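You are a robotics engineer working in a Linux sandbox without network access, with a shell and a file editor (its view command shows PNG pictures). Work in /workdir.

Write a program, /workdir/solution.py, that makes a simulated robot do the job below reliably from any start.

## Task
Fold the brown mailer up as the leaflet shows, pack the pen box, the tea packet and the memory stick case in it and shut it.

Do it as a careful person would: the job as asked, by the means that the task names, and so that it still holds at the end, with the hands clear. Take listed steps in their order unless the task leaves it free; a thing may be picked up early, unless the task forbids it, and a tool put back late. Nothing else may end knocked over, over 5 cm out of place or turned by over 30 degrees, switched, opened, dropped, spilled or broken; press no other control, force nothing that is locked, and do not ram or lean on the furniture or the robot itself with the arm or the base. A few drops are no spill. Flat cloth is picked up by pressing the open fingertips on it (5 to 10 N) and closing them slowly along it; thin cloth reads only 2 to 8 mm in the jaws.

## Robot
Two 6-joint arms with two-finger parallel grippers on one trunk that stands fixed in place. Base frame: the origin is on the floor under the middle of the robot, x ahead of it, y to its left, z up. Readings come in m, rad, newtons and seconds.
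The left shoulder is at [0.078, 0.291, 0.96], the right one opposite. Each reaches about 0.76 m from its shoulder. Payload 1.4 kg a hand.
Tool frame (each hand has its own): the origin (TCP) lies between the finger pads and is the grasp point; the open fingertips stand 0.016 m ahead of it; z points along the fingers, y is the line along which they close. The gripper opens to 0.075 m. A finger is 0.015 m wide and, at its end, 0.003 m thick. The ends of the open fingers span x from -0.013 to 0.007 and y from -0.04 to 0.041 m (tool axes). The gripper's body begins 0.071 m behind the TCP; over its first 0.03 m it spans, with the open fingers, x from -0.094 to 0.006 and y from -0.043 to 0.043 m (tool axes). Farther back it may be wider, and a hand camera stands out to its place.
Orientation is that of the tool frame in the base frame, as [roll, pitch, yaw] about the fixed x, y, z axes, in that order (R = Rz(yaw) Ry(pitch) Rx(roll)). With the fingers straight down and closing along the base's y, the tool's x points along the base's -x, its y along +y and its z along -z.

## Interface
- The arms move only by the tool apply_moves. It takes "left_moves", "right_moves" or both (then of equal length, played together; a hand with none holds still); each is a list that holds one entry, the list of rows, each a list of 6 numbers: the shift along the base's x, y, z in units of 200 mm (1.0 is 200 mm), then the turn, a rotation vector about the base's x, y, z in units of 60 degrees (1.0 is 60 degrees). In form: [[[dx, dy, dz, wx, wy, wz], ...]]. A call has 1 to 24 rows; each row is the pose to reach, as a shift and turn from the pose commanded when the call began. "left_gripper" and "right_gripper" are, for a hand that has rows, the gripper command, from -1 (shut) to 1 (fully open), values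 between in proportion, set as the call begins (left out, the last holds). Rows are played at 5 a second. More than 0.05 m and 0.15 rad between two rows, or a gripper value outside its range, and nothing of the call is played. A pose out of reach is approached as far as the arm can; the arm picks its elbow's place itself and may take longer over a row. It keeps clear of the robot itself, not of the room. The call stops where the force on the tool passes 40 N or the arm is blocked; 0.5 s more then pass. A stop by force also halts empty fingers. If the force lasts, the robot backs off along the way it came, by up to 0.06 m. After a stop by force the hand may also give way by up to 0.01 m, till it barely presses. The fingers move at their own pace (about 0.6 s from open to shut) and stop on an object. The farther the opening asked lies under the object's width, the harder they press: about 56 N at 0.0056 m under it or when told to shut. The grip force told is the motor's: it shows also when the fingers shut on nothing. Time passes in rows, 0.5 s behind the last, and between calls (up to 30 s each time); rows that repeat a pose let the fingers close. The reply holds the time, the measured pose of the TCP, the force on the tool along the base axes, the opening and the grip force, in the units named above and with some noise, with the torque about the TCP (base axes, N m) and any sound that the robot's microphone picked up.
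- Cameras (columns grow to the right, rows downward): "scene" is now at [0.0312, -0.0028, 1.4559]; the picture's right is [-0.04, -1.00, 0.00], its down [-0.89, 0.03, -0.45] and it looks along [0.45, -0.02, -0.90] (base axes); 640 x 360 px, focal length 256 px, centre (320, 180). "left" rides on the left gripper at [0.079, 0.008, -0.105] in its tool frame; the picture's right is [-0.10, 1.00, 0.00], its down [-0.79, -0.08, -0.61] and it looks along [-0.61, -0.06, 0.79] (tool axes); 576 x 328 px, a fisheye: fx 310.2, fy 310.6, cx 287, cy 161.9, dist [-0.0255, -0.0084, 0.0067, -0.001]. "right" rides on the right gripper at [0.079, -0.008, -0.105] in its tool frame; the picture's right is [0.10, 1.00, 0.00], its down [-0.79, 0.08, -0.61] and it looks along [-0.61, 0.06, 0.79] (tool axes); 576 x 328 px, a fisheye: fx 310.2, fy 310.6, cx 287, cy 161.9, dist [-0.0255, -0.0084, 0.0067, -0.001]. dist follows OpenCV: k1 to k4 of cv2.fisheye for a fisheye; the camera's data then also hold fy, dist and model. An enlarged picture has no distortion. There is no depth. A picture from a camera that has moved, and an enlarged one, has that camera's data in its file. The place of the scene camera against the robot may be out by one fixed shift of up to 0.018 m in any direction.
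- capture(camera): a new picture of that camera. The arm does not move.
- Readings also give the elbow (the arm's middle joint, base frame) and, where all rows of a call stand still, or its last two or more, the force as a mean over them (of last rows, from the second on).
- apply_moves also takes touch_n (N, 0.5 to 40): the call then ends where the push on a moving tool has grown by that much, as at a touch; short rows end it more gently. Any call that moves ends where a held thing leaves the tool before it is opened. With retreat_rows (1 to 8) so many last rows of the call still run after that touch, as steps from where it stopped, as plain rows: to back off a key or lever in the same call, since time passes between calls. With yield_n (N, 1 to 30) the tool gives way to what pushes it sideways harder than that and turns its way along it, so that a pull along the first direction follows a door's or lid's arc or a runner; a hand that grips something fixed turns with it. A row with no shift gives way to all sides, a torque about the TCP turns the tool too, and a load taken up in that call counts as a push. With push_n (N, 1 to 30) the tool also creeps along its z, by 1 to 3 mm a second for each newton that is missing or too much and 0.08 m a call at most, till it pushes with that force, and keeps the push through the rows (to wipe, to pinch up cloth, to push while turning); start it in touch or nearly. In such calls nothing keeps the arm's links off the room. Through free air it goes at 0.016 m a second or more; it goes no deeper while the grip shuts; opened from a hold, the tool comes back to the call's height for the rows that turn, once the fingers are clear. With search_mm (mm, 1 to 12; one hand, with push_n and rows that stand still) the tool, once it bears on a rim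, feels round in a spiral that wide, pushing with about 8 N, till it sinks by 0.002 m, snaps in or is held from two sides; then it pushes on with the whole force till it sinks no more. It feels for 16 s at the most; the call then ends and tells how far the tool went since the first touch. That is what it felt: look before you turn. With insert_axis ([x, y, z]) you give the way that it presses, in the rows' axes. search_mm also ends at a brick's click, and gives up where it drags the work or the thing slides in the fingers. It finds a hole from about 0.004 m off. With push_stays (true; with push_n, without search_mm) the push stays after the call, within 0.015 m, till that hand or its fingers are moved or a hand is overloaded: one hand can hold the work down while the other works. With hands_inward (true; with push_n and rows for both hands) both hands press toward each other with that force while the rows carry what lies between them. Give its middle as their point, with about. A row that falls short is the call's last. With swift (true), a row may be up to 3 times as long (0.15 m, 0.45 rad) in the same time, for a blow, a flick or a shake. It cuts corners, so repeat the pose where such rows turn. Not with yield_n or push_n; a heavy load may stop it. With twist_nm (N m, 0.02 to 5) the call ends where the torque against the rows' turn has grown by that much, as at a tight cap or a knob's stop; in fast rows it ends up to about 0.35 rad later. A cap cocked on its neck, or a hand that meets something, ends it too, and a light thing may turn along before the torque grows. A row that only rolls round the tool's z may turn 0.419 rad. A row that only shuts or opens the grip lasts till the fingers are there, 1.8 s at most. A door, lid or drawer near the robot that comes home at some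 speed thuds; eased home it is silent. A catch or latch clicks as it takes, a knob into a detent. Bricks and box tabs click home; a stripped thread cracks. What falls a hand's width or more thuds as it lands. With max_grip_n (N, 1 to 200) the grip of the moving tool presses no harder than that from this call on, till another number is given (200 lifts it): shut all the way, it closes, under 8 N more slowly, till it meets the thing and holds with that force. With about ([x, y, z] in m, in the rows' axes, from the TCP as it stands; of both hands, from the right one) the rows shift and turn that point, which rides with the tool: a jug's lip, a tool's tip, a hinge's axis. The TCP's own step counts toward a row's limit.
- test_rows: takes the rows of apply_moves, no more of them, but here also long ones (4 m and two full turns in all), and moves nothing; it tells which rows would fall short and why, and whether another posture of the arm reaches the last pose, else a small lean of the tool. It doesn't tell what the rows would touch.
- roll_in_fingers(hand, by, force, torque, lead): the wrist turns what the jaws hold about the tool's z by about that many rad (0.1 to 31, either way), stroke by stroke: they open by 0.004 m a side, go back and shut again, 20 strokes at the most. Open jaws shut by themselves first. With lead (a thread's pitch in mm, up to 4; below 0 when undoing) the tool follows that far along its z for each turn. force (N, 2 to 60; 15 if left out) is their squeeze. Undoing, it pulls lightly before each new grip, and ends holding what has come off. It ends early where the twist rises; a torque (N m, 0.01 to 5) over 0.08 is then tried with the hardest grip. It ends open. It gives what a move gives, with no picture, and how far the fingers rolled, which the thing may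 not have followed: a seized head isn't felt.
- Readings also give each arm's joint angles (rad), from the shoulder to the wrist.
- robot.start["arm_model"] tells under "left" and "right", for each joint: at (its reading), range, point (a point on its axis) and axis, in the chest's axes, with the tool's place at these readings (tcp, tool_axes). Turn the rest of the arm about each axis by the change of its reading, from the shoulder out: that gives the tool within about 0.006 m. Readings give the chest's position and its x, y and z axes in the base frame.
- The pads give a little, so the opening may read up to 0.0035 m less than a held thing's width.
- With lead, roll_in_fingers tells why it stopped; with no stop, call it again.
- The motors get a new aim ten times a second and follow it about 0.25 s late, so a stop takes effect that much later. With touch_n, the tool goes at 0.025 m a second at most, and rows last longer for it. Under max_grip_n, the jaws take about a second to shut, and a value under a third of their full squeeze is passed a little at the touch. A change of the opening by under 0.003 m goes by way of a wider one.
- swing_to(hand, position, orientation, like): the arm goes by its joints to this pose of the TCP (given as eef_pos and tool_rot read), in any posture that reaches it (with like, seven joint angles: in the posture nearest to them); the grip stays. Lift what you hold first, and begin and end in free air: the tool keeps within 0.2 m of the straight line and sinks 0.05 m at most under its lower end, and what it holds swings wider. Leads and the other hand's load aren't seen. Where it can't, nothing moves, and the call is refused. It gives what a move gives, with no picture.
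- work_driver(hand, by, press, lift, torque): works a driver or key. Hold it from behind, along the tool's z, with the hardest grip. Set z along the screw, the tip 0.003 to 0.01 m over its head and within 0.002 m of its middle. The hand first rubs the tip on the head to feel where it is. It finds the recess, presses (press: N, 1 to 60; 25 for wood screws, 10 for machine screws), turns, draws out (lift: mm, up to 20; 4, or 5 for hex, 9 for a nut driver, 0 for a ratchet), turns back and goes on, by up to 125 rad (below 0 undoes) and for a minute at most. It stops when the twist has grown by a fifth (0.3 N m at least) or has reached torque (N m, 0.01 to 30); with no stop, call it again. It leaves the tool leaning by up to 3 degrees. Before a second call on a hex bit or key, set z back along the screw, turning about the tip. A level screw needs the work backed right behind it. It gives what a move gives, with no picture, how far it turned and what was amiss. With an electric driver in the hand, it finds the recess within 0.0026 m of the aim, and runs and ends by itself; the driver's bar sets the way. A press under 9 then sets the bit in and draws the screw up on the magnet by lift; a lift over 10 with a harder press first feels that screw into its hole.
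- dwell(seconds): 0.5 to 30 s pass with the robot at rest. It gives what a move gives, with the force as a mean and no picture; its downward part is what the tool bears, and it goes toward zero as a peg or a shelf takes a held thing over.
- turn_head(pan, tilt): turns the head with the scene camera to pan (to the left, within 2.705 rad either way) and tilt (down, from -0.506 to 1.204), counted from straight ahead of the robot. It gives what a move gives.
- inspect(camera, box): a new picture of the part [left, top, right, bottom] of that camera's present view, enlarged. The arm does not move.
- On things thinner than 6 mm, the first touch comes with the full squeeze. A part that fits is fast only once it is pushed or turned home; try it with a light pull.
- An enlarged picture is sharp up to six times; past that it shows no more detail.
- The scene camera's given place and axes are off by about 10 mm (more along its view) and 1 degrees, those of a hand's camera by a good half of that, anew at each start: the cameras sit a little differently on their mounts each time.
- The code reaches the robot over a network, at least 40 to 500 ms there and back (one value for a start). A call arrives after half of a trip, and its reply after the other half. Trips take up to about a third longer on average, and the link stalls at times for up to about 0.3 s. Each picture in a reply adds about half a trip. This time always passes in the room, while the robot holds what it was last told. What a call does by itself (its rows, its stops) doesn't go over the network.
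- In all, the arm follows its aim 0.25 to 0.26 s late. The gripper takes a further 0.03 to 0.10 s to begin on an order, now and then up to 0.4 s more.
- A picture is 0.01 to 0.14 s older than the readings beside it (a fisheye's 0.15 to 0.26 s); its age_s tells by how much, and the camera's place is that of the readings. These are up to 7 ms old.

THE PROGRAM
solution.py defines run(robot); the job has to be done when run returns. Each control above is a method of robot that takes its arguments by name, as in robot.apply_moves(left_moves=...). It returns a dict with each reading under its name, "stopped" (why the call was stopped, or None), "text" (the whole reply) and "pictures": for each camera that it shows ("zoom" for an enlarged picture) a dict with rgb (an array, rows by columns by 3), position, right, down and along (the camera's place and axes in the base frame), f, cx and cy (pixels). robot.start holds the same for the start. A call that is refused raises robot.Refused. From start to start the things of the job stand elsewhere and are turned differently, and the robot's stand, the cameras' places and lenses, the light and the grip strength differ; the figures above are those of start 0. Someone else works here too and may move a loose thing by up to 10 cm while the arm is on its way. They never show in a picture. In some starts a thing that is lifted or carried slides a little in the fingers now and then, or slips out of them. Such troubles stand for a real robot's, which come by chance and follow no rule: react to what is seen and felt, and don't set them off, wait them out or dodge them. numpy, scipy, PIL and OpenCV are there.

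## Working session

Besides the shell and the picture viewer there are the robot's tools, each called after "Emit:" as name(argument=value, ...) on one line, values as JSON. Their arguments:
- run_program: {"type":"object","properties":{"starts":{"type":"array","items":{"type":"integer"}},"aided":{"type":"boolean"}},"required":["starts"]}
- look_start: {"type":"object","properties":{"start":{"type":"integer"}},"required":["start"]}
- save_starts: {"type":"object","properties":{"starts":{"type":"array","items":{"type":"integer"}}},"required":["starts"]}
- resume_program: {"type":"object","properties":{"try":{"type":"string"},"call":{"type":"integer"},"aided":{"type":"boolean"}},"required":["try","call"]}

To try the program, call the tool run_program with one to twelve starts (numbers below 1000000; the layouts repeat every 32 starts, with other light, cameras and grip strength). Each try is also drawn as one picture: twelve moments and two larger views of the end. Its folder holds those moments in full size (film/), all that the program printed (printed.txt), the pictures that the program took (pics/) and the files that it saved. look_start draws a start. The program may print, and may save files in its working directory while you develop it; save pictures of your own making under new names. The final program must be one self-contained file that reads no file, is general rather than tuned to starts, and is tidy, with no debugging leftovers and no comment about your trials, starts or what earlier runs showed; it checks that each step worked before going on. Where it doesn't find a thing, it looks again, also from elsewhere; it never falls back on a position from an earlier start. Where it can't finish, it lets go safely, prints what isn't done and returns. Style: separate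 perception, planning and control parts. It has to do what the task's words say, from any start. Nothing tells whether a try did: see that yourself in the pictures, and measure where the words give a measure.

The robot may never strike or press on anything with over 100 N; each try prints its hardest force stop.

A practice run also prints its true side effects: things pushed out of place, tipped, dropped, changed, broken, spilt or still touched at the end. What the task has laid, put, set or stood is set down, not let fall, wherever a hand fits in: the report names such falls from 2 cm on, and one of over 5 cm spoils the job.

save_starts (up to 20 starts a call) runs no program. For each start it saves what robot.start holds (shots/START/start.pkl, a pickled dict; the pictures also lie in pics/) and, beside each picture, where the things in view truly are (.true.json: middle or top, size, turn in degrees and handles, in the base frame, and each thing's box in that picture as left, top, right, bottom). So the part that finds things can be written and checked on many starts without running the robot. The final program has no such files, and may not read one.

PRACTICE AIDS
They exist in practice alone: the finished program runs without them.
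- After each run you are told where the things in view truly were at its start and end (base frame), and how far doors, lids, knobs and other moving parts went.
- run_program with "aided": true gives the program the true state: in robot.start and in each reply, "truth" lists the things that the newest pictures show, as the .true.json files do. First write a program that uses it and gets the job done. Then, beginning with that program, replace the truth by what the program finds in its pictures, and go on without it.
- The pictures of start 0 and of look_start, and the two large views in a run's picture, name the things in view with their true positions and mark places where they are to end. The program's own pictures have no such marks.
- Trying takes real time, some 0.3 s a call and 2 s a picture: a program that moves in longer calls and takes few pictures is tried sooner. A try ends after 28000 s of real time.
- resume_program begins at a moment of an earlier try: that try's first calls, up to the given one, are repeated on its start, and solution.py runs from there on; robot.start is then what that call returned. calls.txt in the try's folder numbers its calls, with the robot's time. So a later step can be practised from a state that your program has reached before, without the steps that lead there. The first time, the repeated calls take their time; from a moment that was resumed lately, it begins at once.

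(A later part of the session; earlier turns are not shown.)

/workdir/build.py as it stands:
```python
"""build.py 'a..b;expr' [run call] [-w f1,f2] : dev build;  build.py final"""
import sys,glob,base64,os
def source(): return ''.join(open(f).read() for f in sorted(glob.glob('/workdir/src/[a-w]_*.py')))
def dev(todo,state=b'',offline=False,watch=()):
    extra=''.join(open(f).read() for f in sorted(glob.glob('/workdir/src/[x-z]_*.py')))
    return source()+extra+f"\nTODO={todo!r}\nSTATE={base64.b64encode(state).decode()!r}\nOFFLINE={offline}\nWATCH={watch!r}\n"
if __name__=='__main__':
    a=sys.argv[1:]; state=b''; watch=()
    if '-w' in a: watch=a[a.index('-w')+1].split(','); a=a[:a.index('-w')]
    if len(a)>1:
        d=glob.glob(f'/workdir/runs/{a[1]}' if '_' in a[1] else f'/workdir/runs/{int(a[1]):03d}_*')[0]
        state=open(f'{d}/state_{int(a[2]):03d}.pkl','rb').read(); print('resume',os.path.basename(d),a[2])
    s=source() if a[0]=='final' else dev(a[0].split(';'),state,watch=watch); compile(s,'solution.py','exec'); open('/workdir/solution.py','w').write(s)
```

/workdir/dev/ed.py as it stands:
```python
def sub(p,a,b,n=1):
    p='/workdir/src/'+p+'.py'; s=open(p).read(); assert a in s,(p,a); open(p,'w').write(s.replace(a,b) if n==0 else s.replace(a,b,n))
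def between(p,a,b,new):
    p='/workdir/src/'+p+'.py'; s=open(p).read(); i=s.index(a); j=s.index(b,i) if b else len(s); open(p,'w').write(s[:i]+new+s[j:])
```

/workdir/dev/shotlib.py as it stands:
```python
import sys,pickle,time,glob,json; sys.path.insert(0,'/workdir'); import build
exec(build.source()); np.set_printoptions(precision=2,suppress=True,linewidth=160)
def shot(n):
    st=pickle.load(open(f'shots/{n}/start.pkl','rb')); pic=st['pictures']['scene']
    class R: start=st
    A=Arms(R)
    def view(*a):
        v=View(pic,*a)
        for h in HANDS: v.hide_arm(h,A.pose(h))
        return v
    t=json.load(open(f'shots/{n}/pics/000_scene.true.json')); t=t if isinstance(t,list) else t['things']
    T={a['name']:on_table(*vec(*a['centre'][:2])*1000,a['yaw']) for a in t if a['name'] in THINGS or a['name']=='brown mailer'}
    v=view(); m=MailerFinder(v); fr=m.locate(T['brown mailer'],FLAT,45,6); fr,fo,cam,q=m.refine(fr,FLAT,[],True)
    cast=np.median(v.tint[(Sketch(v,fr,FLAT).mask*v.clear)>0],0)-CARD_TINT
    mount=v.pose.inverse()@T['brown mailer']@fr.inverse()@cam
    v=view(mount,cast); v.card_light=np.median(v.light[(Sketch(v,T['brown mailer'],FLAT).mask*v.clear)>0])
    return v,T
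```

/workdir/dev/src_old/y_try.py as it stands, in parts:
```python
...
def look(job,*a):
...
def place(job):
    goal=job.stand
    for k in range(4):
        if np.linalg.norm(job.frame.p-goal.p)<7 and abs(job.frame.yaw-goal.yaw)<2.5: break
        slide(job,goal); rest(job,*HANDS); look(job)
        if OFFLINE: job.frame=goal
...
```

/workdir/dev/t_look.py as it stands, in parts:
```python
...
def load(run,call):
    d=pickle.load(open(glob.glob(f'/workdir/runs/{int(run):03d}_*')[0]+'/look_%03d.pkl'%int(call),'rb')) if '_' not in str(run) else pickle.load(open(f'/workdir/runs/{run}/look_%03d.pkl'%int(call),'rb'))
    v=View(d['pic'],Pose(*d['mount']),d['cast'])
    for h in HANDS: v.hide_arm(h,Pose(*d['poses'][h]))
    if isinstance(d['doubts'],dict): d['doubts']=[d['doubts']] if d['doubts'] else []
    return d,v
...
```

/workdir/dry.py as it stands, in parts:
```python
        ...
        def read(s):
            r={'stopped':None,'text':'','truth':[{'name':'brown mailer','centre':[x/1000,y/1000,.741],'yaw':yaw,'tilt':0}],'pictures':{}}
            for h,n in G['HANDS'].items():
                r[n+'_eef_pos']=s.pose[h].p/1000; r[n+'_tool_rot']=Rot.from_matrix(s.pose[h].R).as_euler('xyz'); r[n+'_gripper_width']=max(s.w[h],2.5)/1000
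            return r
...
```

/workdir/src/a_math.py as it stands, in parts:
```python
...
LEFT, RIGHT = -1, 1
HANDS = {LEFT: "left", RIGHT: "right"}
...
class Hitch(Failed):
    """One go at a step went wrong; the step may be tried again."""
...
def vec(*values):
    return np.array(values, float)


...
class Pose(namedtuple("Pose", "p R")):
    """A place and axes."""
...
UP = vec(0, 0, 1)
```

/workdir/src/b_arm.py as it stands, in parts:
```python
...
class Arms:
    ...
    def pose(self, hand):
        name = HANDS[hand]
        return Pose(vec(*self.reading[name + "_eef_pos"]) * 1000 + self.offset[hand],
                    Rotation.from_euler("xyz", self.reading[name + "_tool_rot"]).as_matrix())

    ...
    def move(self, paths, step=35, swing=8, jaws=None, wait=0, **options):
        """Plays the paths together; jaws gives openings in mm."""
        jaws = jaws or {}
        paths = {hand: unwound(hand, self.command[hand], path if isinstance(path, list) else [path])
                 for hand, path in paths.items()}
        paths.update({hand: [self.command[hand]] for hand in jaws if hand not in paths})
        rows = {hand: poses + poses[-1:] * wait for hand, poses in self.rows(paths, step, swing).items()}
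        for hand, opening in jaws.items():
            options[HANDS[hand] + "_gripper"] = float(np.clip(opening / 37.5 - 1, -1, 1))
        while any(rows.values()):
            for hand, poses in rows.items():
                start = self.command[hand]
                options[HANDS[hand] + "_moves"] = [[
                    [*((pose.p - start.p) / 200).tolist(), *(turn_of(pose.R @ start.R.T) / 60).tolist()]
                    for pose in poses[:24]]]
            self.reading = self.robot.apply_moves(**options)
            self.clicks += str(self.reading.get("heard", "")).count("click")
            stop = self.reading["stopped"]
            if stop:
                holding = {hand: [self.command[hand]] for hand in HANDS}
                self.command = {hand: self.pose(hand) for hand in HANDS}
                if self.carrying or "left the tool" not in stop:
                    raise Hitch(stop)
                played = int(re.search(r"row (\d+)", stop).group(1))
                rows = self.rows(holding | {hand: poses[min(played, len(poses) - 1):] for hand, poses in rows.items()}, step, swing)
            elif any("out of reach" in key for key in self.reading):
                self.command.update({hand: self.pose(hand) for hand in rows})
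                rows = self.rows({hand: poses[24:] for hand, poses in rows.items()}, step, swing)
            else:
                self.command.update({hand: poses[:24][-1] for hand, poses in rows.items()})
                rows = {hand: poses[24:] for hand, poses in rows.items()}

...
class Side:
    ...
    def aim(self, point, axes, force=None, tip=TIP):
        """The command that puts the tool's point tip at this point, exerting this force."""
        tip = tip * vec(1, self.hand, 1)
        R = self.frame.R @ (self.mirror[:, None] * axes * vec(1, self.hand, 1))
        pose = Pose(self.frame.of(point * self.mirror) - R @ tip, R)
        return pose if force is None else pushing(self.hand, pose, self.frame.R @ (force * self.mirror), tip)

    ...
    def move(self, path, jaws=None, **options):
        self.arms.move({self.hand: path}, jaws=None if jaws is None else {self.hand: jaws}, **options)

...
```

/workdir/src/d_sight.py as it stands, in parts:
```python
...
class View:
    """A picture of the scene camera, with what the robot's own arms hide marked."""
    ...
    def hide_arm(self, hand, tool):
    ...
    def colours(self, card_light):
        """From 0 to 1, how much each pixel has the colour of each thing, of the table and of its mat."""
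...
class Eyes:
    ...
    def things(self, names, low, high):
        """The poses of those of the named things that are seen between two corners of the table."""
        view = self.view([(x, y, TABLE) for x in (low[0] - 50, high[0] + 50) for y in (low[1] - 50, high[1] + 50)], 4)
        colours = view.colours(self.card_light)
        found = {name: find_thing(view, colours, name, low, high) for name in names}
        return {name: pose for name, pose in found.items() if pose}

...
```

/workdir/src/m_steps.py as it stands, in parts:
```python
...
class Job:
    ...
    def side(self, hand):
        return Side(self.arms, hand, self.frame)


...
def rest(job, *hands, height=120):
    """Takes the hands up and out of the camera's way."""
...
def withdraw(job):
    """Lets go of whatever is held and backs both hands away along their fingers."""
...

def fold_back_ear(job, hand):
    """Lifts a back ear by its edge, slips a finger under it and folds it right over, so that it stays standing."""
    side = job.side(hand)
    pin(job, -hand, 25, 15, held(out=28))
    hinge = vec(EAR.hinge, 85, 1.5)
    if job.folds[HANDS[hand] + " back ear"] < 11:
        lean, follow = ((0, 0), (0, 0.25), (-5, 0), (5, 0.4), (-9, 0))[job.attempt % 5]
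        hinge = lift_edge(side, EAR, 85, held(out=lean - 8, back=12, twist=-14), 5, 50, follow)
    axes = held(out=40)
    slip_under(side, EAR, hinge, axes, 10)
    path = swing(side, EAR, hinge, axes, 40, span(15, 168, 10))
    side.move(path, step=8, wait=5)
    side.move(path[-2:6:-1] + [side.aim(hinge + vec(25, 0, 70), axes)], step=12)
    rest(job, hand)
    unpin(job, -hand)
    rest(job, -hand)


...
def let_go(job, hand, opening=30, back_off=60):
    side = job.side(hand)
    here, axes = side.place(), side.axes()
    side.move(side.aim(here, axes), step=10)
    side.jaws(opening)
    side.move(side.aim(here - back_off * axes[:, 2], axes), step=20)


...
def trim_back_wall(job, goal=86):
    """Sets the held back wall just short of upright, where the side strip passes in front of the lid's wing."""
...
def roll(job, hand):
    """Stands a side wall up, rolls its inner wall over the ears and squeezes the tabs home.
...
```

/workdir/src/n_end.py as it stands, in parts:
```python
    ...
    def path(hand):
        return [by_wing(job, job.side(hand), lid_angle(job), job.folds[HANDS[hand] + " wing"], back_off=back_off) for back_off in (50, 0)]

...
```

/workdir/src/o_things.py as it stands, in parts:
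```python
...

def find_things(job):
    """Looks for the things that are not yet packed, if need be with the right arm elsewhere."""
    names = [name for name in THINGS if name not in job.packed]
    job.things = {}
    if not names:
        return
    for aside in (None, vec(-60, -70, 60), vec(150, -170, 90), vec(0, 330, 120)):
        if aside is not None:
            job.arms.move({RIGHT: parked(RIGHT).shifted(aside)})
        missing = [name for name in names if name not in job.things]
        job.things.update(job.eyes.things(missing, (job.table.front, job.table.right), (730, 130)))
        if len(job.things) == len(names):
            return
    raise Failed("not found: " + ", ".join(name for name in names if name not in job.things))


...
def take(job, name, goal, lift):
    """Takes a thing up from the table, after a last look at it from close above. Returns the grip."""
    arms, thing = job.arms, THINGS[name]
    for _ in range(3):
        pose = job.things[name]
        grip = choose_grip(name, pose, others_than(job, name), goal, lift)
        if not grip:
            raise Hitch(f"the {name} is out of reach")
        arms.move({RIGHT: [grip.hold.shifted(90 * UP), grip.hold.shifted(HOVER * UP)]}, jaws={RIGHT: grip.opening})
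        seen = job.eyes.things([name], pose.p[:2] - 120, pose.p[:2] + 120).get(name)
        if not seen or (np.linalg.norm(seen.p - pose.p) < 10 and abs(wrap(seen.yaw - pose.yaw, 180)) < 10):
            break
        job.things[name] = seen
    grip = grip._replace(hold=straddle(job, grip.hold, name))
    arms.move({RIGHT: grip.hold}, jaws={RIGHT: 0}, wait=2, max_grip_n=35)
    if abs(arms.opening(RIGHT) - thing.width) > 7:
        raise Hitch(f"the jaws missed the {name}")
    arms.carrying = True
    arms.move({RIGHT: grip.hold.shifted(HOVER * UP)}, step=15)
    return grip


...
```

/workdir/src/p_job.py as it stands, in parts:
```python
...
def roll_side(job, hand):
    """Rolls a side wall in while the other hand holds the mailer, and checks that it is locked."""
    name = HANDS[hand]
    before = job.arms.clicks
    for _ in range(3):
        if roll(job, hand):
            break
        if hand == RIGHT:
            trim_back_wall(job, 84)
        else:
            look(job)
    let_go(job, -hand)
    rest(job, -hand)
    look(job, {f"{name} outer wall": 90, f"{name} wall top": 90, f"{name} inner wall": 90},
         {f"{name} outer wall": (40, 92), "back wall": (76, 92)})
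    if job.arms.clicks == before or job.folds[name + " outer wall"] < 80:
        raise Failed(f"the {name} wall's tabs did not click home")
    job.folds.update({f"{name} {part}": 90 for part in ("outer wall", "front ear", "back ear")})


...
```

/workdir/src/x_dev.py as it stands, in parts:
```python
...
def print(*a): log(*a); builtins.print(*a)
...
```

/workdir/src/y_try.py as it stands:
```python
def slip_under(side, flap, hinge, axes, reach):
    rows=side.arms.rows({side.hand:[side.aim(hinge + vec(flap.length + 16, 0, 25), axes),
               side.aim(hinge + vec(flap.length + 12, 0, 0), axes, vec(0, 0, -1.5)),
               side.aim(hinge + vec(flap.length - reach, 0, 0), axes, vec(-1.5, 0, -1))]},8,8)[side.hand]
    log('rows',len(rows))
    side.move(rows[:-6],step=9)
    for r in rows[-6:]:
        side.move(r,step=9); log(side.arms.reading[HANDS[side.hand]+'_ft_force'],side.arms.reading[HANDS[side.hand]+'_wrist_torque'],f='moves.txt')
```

```bash
cd /workdir && cut -c1-150 runs/075_start22/moves.txt | tail -32; sed -n 1,12p runs/075_start22/moves.txt | cut -c1-150
```

```text
50 unpin:3 l[32  9 40] F[0.7 0.1 1. ] w0.2 R0  @397,42,-91
51 rest:6 l[ 385 -139  170] F[-0.1  0.1  3.2] w0.2 R2  @397,42,-91
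52 look q0.98 Rbe 102/? e-5,1,0.1  @397,42,-91
53 pin:3 r[26 16 19] F[-1.  -0.  -1.4] w0.1 R2  @397,42,-91
54 pin:4 r[35  8  1] F[ -1.8   0.3 -21.1] w0.1 R23  @397,42,-91
55 lift_edge:6 l[157  92  14] F[-0.1  0.1 -1. ] w0.2 R1  @397,42,-91
56 lift_edge:7 l[157  87   1] F[-0.2  0.5 -3.3] w0.2 R4  @397,42,-91
57 lift_edge:9 l[144  87   1] F[-5.7  0.7 -2.6] w0.2 R9  @397,42,-91
58 lift_edge:17 l[133  86  33] F[-5.5 -0.8 -0.5] w0.2 R6 Lbe=39 @397,42,-91
59 lift_edge:19 l[156  89  36] F[-0.1 -0.2  1. ] w0.2 R3 Lbe=15 @397,42,-91
rows 15
60 slip_under:5 l[158  81  15] F[-0.2 -0.  -0.9] w0.2 R3  @397,42,-91
61 slip_under:7 l[158  81   7] F[-0.5 -0.  -1.1] w0.2 R1  @397,42,-91
[0.6, -0.2, 0.3] [0.02, 0.04, -0.02]
62 slip_under:7 l[156  80   4] F[-0.8  0.3 -2.5] w0.2 R5  @397,42,-91
[-4.6, -0.2, 1.5] [-0.05, -0.02, -0.03]
63 slip_under:7 l[155  81   5] F[-2.3  0.5 -3. ] w0.2 R3  @397,42,-91
[0.2, 1.7, 2.0] [0.04, 0.01, -0.01]
64 slip_under:7 l[154  82   5] F[-3.6  0.6 -3.4] w0.2 R4  @397,42,-91
[-3.0, 1.5, 1.6] [0.07, -0.02, 0.03]
65 slip_under:7 l[146  84   6] F[-3.5  0.2 -3. ] w0.2 R4  @397,42,-91
[2.1, 2.6, 1.1] [0.04, -0.02, 0.0]
66 slip_under:7 l[140  85   5] F[-3.7  0.  -2.7] w0.2 R6  @397,42,-91
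[-2.0, 4.3, 4.3] [-0.06, -0.05, 0.03]
68 fold_back_ear:11 l[64 81 13] F[-2.3  0.3 -3.4] w0.2 R5 Lbe=172 @397,42,-91
69 fold_back_ear:12 l[117  78  68] F[1.  0.1 1.1] w0.2 R1 Lbe=96 @397,42,-91
70 rest:6 l[ 385 -135  176] F[ 0.3 -0.5 -1.2] w0.2 R3  @397,42,-91
71 unpin:3 r[35  5 38] F[0.5 0.2 0.8] w0.1 R1  @397,42,-91
72 rest:6 r[ 472 -126  175] F[ 0.7 -0.1 -0.6] w0.1 R1  @397,42,-91
73 look q0.98 Lbe 95/96 e-5,2,0.1  @397,42,-91
== fold_back_ears done 73 t147  @397,42,-91
END Rfe=0 Row=0 Rwt=-0 Riw=0 FW=0 Rbe=93 BW=0 Lfe=0 Rw=0 Low=0 lid=-0 Liw=-0 Lwt=0 Lbe=96 Lw=0 p[331 -81   8] t[378  53   8] m[377 214   8]
== fold_back_ears 31
32 pin:3 l[26 19 18] F[-0.9 -0.2 -1.3] w0.2 R2  @397,42,-91
33 pin:4 l[33 11  2] F[ -1.9   0.3 -21.2] w0.2 R22  @397,42,-91
34 lift_edge:6 r[156  93  17] F[-0.2  0.2 -1.7] w0.1 R2  @397,42,-91
35 lift_edge:7 r[158  88   2] F[-0.4  0.5 -3.6] w0.1 R7  @397,42,-91
36 lift_edge:9 r[145  87   3] F[-5.9  0.6 -2.7] w0.1 R8  @397,42,-91
37 lift_edge:17 r[108  83  38] F[-1.2  0.5 -1.2] w0.1 R3 Rbe=13 @397,42,-91
38 lift_edge:19 r[154  89  41] F[0.2 0.2 0.5] w0.1 R4  @397,42,-91
rows 15
39 slip_under:5 r[159  79  15] F[-0.4  0.3 -0.7] w0.1 R2  @397,42,-91
40 slip_under:7 r[159  80   8] F[-0.4  0.1 -0.9] w0.1 R1  @397,42,-91
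[-0.8, 0.2, 0.3] [-0.02, -0.01, -0.04]
```

```bash
cd /workdir && rm src/y_try.py && python3 - <<'E'
exec(open('dev/ed.py').read())
between('m_steps','def slip_under','def fold_back_ear','''def slip_under(side, flap, hinge, axes, reach):
    """Feels for the table beside a creased flap, then slides the fingertips under the flap just clear of the table."""
    edge = hinge + vec(flap.length, 0, 0)
    side.move([side.aim(edge + vec(16, 0, 25), axes), side.aim(edge + vec(12, 0, 0), axes, -1.5 * UP)], jaws=0, step=8)
    edge[2] = side.place()[2] + 1
    side.move([side.aim(edge + vec(12, 0, 0), axes), side.aim(edge - vec(reach, 0, 0), axes, vec(-1, 0, 0))], step=6)


''')
sub('b_arm','''        """Plays the paths together; jaws gives openings in mm."""''','''        """Plays the paths together; jaws gives openings in mm. The card snaps and slips, so one stop is passed over."""''')
sub('b_arm','''        while any(rows.values()):
''','''        stops = 0
        while any(rows.values()):
''')
sub('b_arm','''                if self.carrying or "left the tool" not in stop:
                    raise Hitch(stop)
                played = int(re.search(r"row (\\d+)", stop).group(1))
                rows = self.rows(holding | {hand: poses[min(played, len(poses) - 1):] for hand, poses in rows.items()}, step, swing)
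''','''                row, stops = re.search(r"row (\\d+)", stop), stops + 1
                if self.carrying or stops > 1 or not row:
                    raise Hitch(stop)
                rows = self.rows(holding | {hand: poses[int(row[1]) - 1:] for hand, poses in rows.items()}, step, swing)
''')
between('p_job','''    for _ in range(3):
        if roll(job, hand)''','''    look(job, {f"{name} outer wall": 90''','''    try:
        for _ in range(3):
            if roll(job, hand):
                break
            if hand == RIGHT:
                trim_back_wall(job, 84)
            else:
                look(job)
        let_go(job, -hand)
        rest(job, -hand)
    except Hitch:
        withdraw(job)
''')
E
awk '$1>=278 && $1<=292' runs/074_start7/moves.txt | cut -c1-150; for s in 0 2 7; do grep "roll:2[5-9]\|roll:3" runs/074_start$s/moves.txt | cut -c1-110 | head -16; echo; done
```

```text
278 rest:6 r[ 466 -118  172] F[ 0.3 -0.1  1.5] w56.2  @379,36,-91
279 look q0.99 e-2,1,0.5  @379,36,-91
280 things m@317,-281 e2,1,-1
281 take:8 r[320 -55  51] F[-0.5  0.3 -2.2] w70.5  @379,36,-91
282 things m@317,-281 e-88,-73,-89
283 take:8 r[ 390 -143   50] F[ 0.8  0.1 -2.7] w70.5  @379,36,-91
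284 things m@317,-281 e2,1,-1
285 take:8 r[318 -54  50] F[-0.1  0.3 -2.1] w70.5  @379,36,-91
286 things m@317,-281 e-88,-73,-89
287 straddle:6 r[319 -54   4] F[-0.3 -0.  -1.2] w70.5  @379,36,-91
288 take:14 r[318 -54   3] F[-0.2 -0.2  0.5] w39.4  @379,36,-91
289 take:18 r[318 -58  45] F[-0.2 -0.4  3.3] w39.2  @379,36,-91
290 put_in:7 r[ -1 -16 109] F[ 0.   0.2 -0.4] w39.2  @379,36,-91
291 put_in:11 r[ 0 -4 94] F[-0.1  0.6 -0.5] w39.2  @379,36,-91
292 set_down:2 r[ 0 -3 40] F[-0.2  0.6 -3.5] w39.2  @379,36,-91
179 roll:25 r[90 23 25] F[ 0.1  2.8 -2.3] w28.4 BW=85 @385,51,-85
180 roll:26 r[96 26 26] F[-0.9  2.6 -3. ] w8.8 Rwt=68 Riw=112 @387,54,-85
181 roll:27 r[96 26 26] F[-0.9  2.5 -2.9] w9.7  @387,54,-85
182 roll:28 r[96 28 21] F[-1.9  4.9 -8.9] w9.8 Rwt=77 Riw=103 @387,54,-85
  !! 183 roll:30 heard: click, click
183 roll:30 r[96 27 15] F[ -0.9   4.1 -14.2] w9.7 Rwt=80 Riw=100 @387,54,-85
184 roll:33 r[96 27 13] F[ -0.9   5.2 -18.5] w9.7 Rwt=89 Riw=91 @387,54,-85
185 roll:34 r[96 29 16] F[-0.1  0.1 -0.8] w9.6  @387,54,-85
186 roll:35 r[94 29 23] F[ 0.2 -1.   1.9] w26.5  @387,54,-85
187 roll:36 r[94  5 96] F[ 0.1 -0.9  1.6] w26.5  @387,54,-85
212 roll:25 l[89 22 23] F[ 0.4  3.2 -2.7] w28.3 Liw=70 @384,35,-90
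213 roll:26 l[97 24 25] F[-1.1  3.2 -4. ] w8.7 Lfe=90 Lwt=68 Liw=112 @385,35,-90
214 roll:27 l[97 24 25] F[-1.1  3.2 -4. ] w9.3  @385,35,-90
215 roll:28 l[97 28 17] F[-1.5  3.9 -7.6] w9.5 Lwt=75 Liw=105 @385,35,-90
  !! 216 roll:30 heard: click, click
216 roll:30 l[98 27 11] F[ -0.5   2.3 -11.5] w9.6 Lwt=80 Liw=100 @385,35,-90

194 roll:25 r[91 22 24] F[-0.1  3.  -2.5] w28.0 Riw=67 Lbe=84 @385,50,-86
195 roll:26 r[95 25 26] F[-0.8  2.5 -2.8] w8.6 Rwt=68 Riw=112 @387,51,-85
196 roll:27 r[95 25 26] F[-0.8  2.5 -2.8] w8.6  @387,51,-85
197 roll:28 r[95 26 25] F[ -2.3   7.3 -11.9] w8.6  @387,51,-85
  !! 198 roll:30 heard: click, click
198 roll:30 r[96 27 14] F[ -0.9   4.1 -14.1] w9.6 Rwt=82 Riw=99 @387,51,-85
199 roll:33 r[97 27 13] F[ -1.    5.2 -18.6] w9.5 Rwt=83 Riw=97 @387,51,-85
200 roll:34 r[96 29 17] F[-0.3  0.5 -1.4] w9.5  @387,51,-85
201 roll:35 r[95 28 23] F[-0.1 -0.6  1.4] w26.4 Riw=96 @387,51,-85
202 roll:36 r[93  4 97] F[ 0.2 -0.4  1.1] w26.4  @387,51,-85
227 roll:25 l[89 23 23] F[ 0.8  2.4 -1.5] w28.3 Lfe=92 @388,37,-88
228 roll:26 l[96 25 24] F[-0.6  2.2 -2.5] w8.7 Lfe=90 Lwt=69 Liw=111 @389,37,-89
229 roll:27 l[96 25 24] F[-0.6  2.2 -2.5] w9.3  @389,37,-88
  !! 230 roll:28 heard: click, click
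230 roll:28 l[96 28 17] F[-1.3  4.1 -8. ] w9.8 Lwt=80 Liw=100 @389,37,-89
231 roll:30 l[96 28 11] F[ -0.3   2.3 -11.4] w9.8  @389,37,-89

202 roll:25 r[88 25 25] F[ 0.5  2.1 -1.5] w28.2 Lbe=83 @387,45,-87
203 roll:26 r[95 26 26] F[-0.8  2.3 -2.7] w8.2 Rfe=90 Rbe=90 Rwt=70 Riw=110 @388,46,-87
204 roll:27 r[95 26 26] F[-0.9  2.2 -2.6] w9.2  @388,46,-87
  !! 205 roll:28 heard: click, click
205 roll:28 r[95 27 23] F[-2.1  5.4 -9.9] w9.3 Rwt=80 Riw=100 @388,46,-87
206 roll:30 r[96 28 15] F[ -0.8   3.8 -13.8] w9.4  @388,46,-87
207 roll:33 r[96 28 14] F[ -0.9   5.1 -18.5] w9.3 Rwt=82 Riw=98 @388,46,-87
208 roll:34 r[95 29 17] F[-0.2  0.4 -1.2] w9.3  @388,46,-87
209 roll:35 r[95 29 23] F[ 0.1 -0.9  1.6] w26.4 Row=90 Riw=96 @388,46,-87
210 roll:36 r[92  5 98] F[ 0.2 -0.6  1. ] w26.4  @388,46,-87
235 roll:25 l[87 24 23] F[ 0.8  2.3 -1.3] w28.3 Lwt=86 Liw=74 @383,37,-89
236 roll:26 l[94 26 24] F[-0.5  1.8 -1.9] w8.6 FW=91 Lfe=90 Lwt=70 Liw=110 @384,37,-90
237 roll:27 l[94 26 24] F[-0.4  1.9 -1.9] w9.2  @384,37,-90
  !! 238 roll:28 heard: click, click
238 roll:28 l[94 28 19] F[-1.3  5.1 -9.3] w9.3 Lwt=80 Liw=100 @384,37,-90
239 roll:30 l[95 28 13] F[ -0.3   3.1 -12.5] w9.3  @384,37,-90
```

```bash
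cd /workdir && cat dev/t_things.py; python3 - <<'E'
import sys,pickle; sys.path.insert(0,'/workdir'); import build; exec(build.source()); from PIL import Image
d=pickle.load(open('runs/074_start7/things_282.pkl','rb')); v=View(d['pic'],Pose(*d['mount']),d['cast'])
for h in HANDS: v.hide_arm(h,Pose(*d['poses'][h]))
c=v.colours(d['light'])['memory stick case']; im=d['pic']['rgb'].copy()
o=np.uint8(np.dstack([c*255,v.clear*90,c*0])); Image.fromarray(np.hstack([im,o])).resize((900,253)).save('v/a.png'); print(d['args'])
st=pickle.load(open('runs/074_start7/state_021.pkl','rb')); print(st['table'][:2])
E
```

```text
exec(open('/workdir/dev/shotlib.py').read())
ims=[]
for n in range(32):
    v,T=shot(n); C=v.colours(v.card_light); tb=find_table(v,C)
    out='%2d edge %.0f %.0f'%(n,tb.front,tb.right); fr=T.pop('brown mailer')
    for k in THINGS:
        if sample(v.clear,v.project(footprint(T[k],*THINGS[k][:2]))).mean()<1 or 'f' not in sys.argv: continue
        p=find_thing(v,C,k,(tb.front,tb.right),(700,120))
        out+=' | '+k[0]+(' none' if p is None else ' %.0f %.0f %.0f'%(*(p.p-T[k].p)[:2],wrap(p.yaw-T[k].yaw,180)))
    stand=choose_stand(tb); room=work_room(tb,fr,stand); T0=dict(T)
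    if 'p' in sys.argv:
      for k in THINGS:
        oth={a:b for a,b in T.items() if a!=k}
        if lies_on(tb.area,room,k,T[k]):
            sp=free_spots(tb,room,k,T[k],oth); g=None
            for s_ in sp[:40:8]:
                g=choose_grip(k,T[k],oth,s_,45)
                if g: break
            out+=' | move %s %s'%(k[0],'%.0f o%.0f'%(np.linalg.norm(s_.p-T[k].p),g.opening) if g else 'NONE%d'%len(sp))
            if g: T[k]=s_
      for i,k in enumerate(THINGS):
        g=choose_grip(k,T[k],{a:T[a] for a in list(THINGS)[i+1:]},stand.shifted((3+16*i)*UP),110-16*i)
        out+=' | %s %s'%(k[0],'NONE' if not g else 'o%.0f t%.0f'%(g.opening-THINGS[k].width,np.degrees(np.arccos(-g.hold.R[2,2]))))
    print(out)
    im=np.clip(tb.area.of(v,v.rgb)*110/np.exp(v.card_light),0,255); im[...,0]+=50*room; im[...,2]+=60*tb.clutter; im=np.clip(im,0,255).astype(np.uint8)
    for k in THINGS: cv2.polylines(im,[np.int32(tb.area.cells(footprint(T[k],*THINGS[k][:2])))],True,(255,255,0))
    cv2.polylines(im,[np.int32(tb.area.cells([(tb.front,420),(tb.front,tb.right),(760,tb.right)]))],False,(0,255,0))
    im=np.ascontiguousarray(im.transpose(1,0,2)[::-1,::-1][:,110:310]); cv2.putText(im,str(n),(3,18),0,.6,(0,255,255),2); ims.append(im)
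cv2.imwrite('v/m.png',np.vstack([np.hstack(ims[i:i+8]) for i in range(0,32,8)])[:,:,::-1])
(['memory stick case'], array([ 199., -400.]), array([ 439., -160.]))
(np.float64(195.0), np.float64(-332.0))
```

View /workdir/v/a.png

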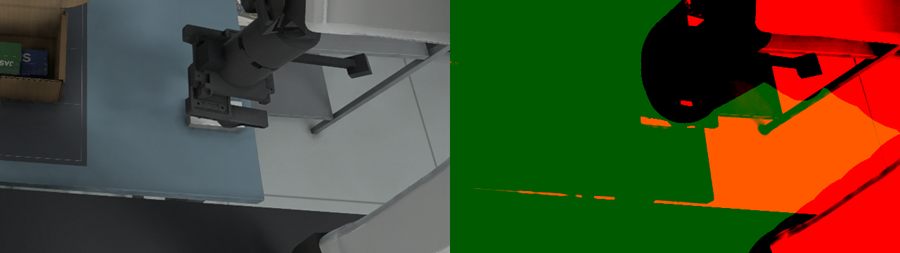

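```bash
cd /workdir && python3 - <<'E'
exec(open('dev/ed.py').read())
sub('o_things','''def find_things(job):''','''def near_corner(table):
    return vec(table.front, table.right) + 10


def find_things(job):''')
sub('o_things','(job.table.front, job.table.right), (730, 130)','near_corner(job.table), (730, 130)')
sub('o_things','job.eyes.things([name], pose.p[:2] - 120, pose.p[:2] + 120)','job.eyes.things([name], np.maximum(pose.p[:2] - 120, near_corner(job.table)), pose.p[:2] + 120)')
E
python3 build.py '..'
```

```text
(no output)
```

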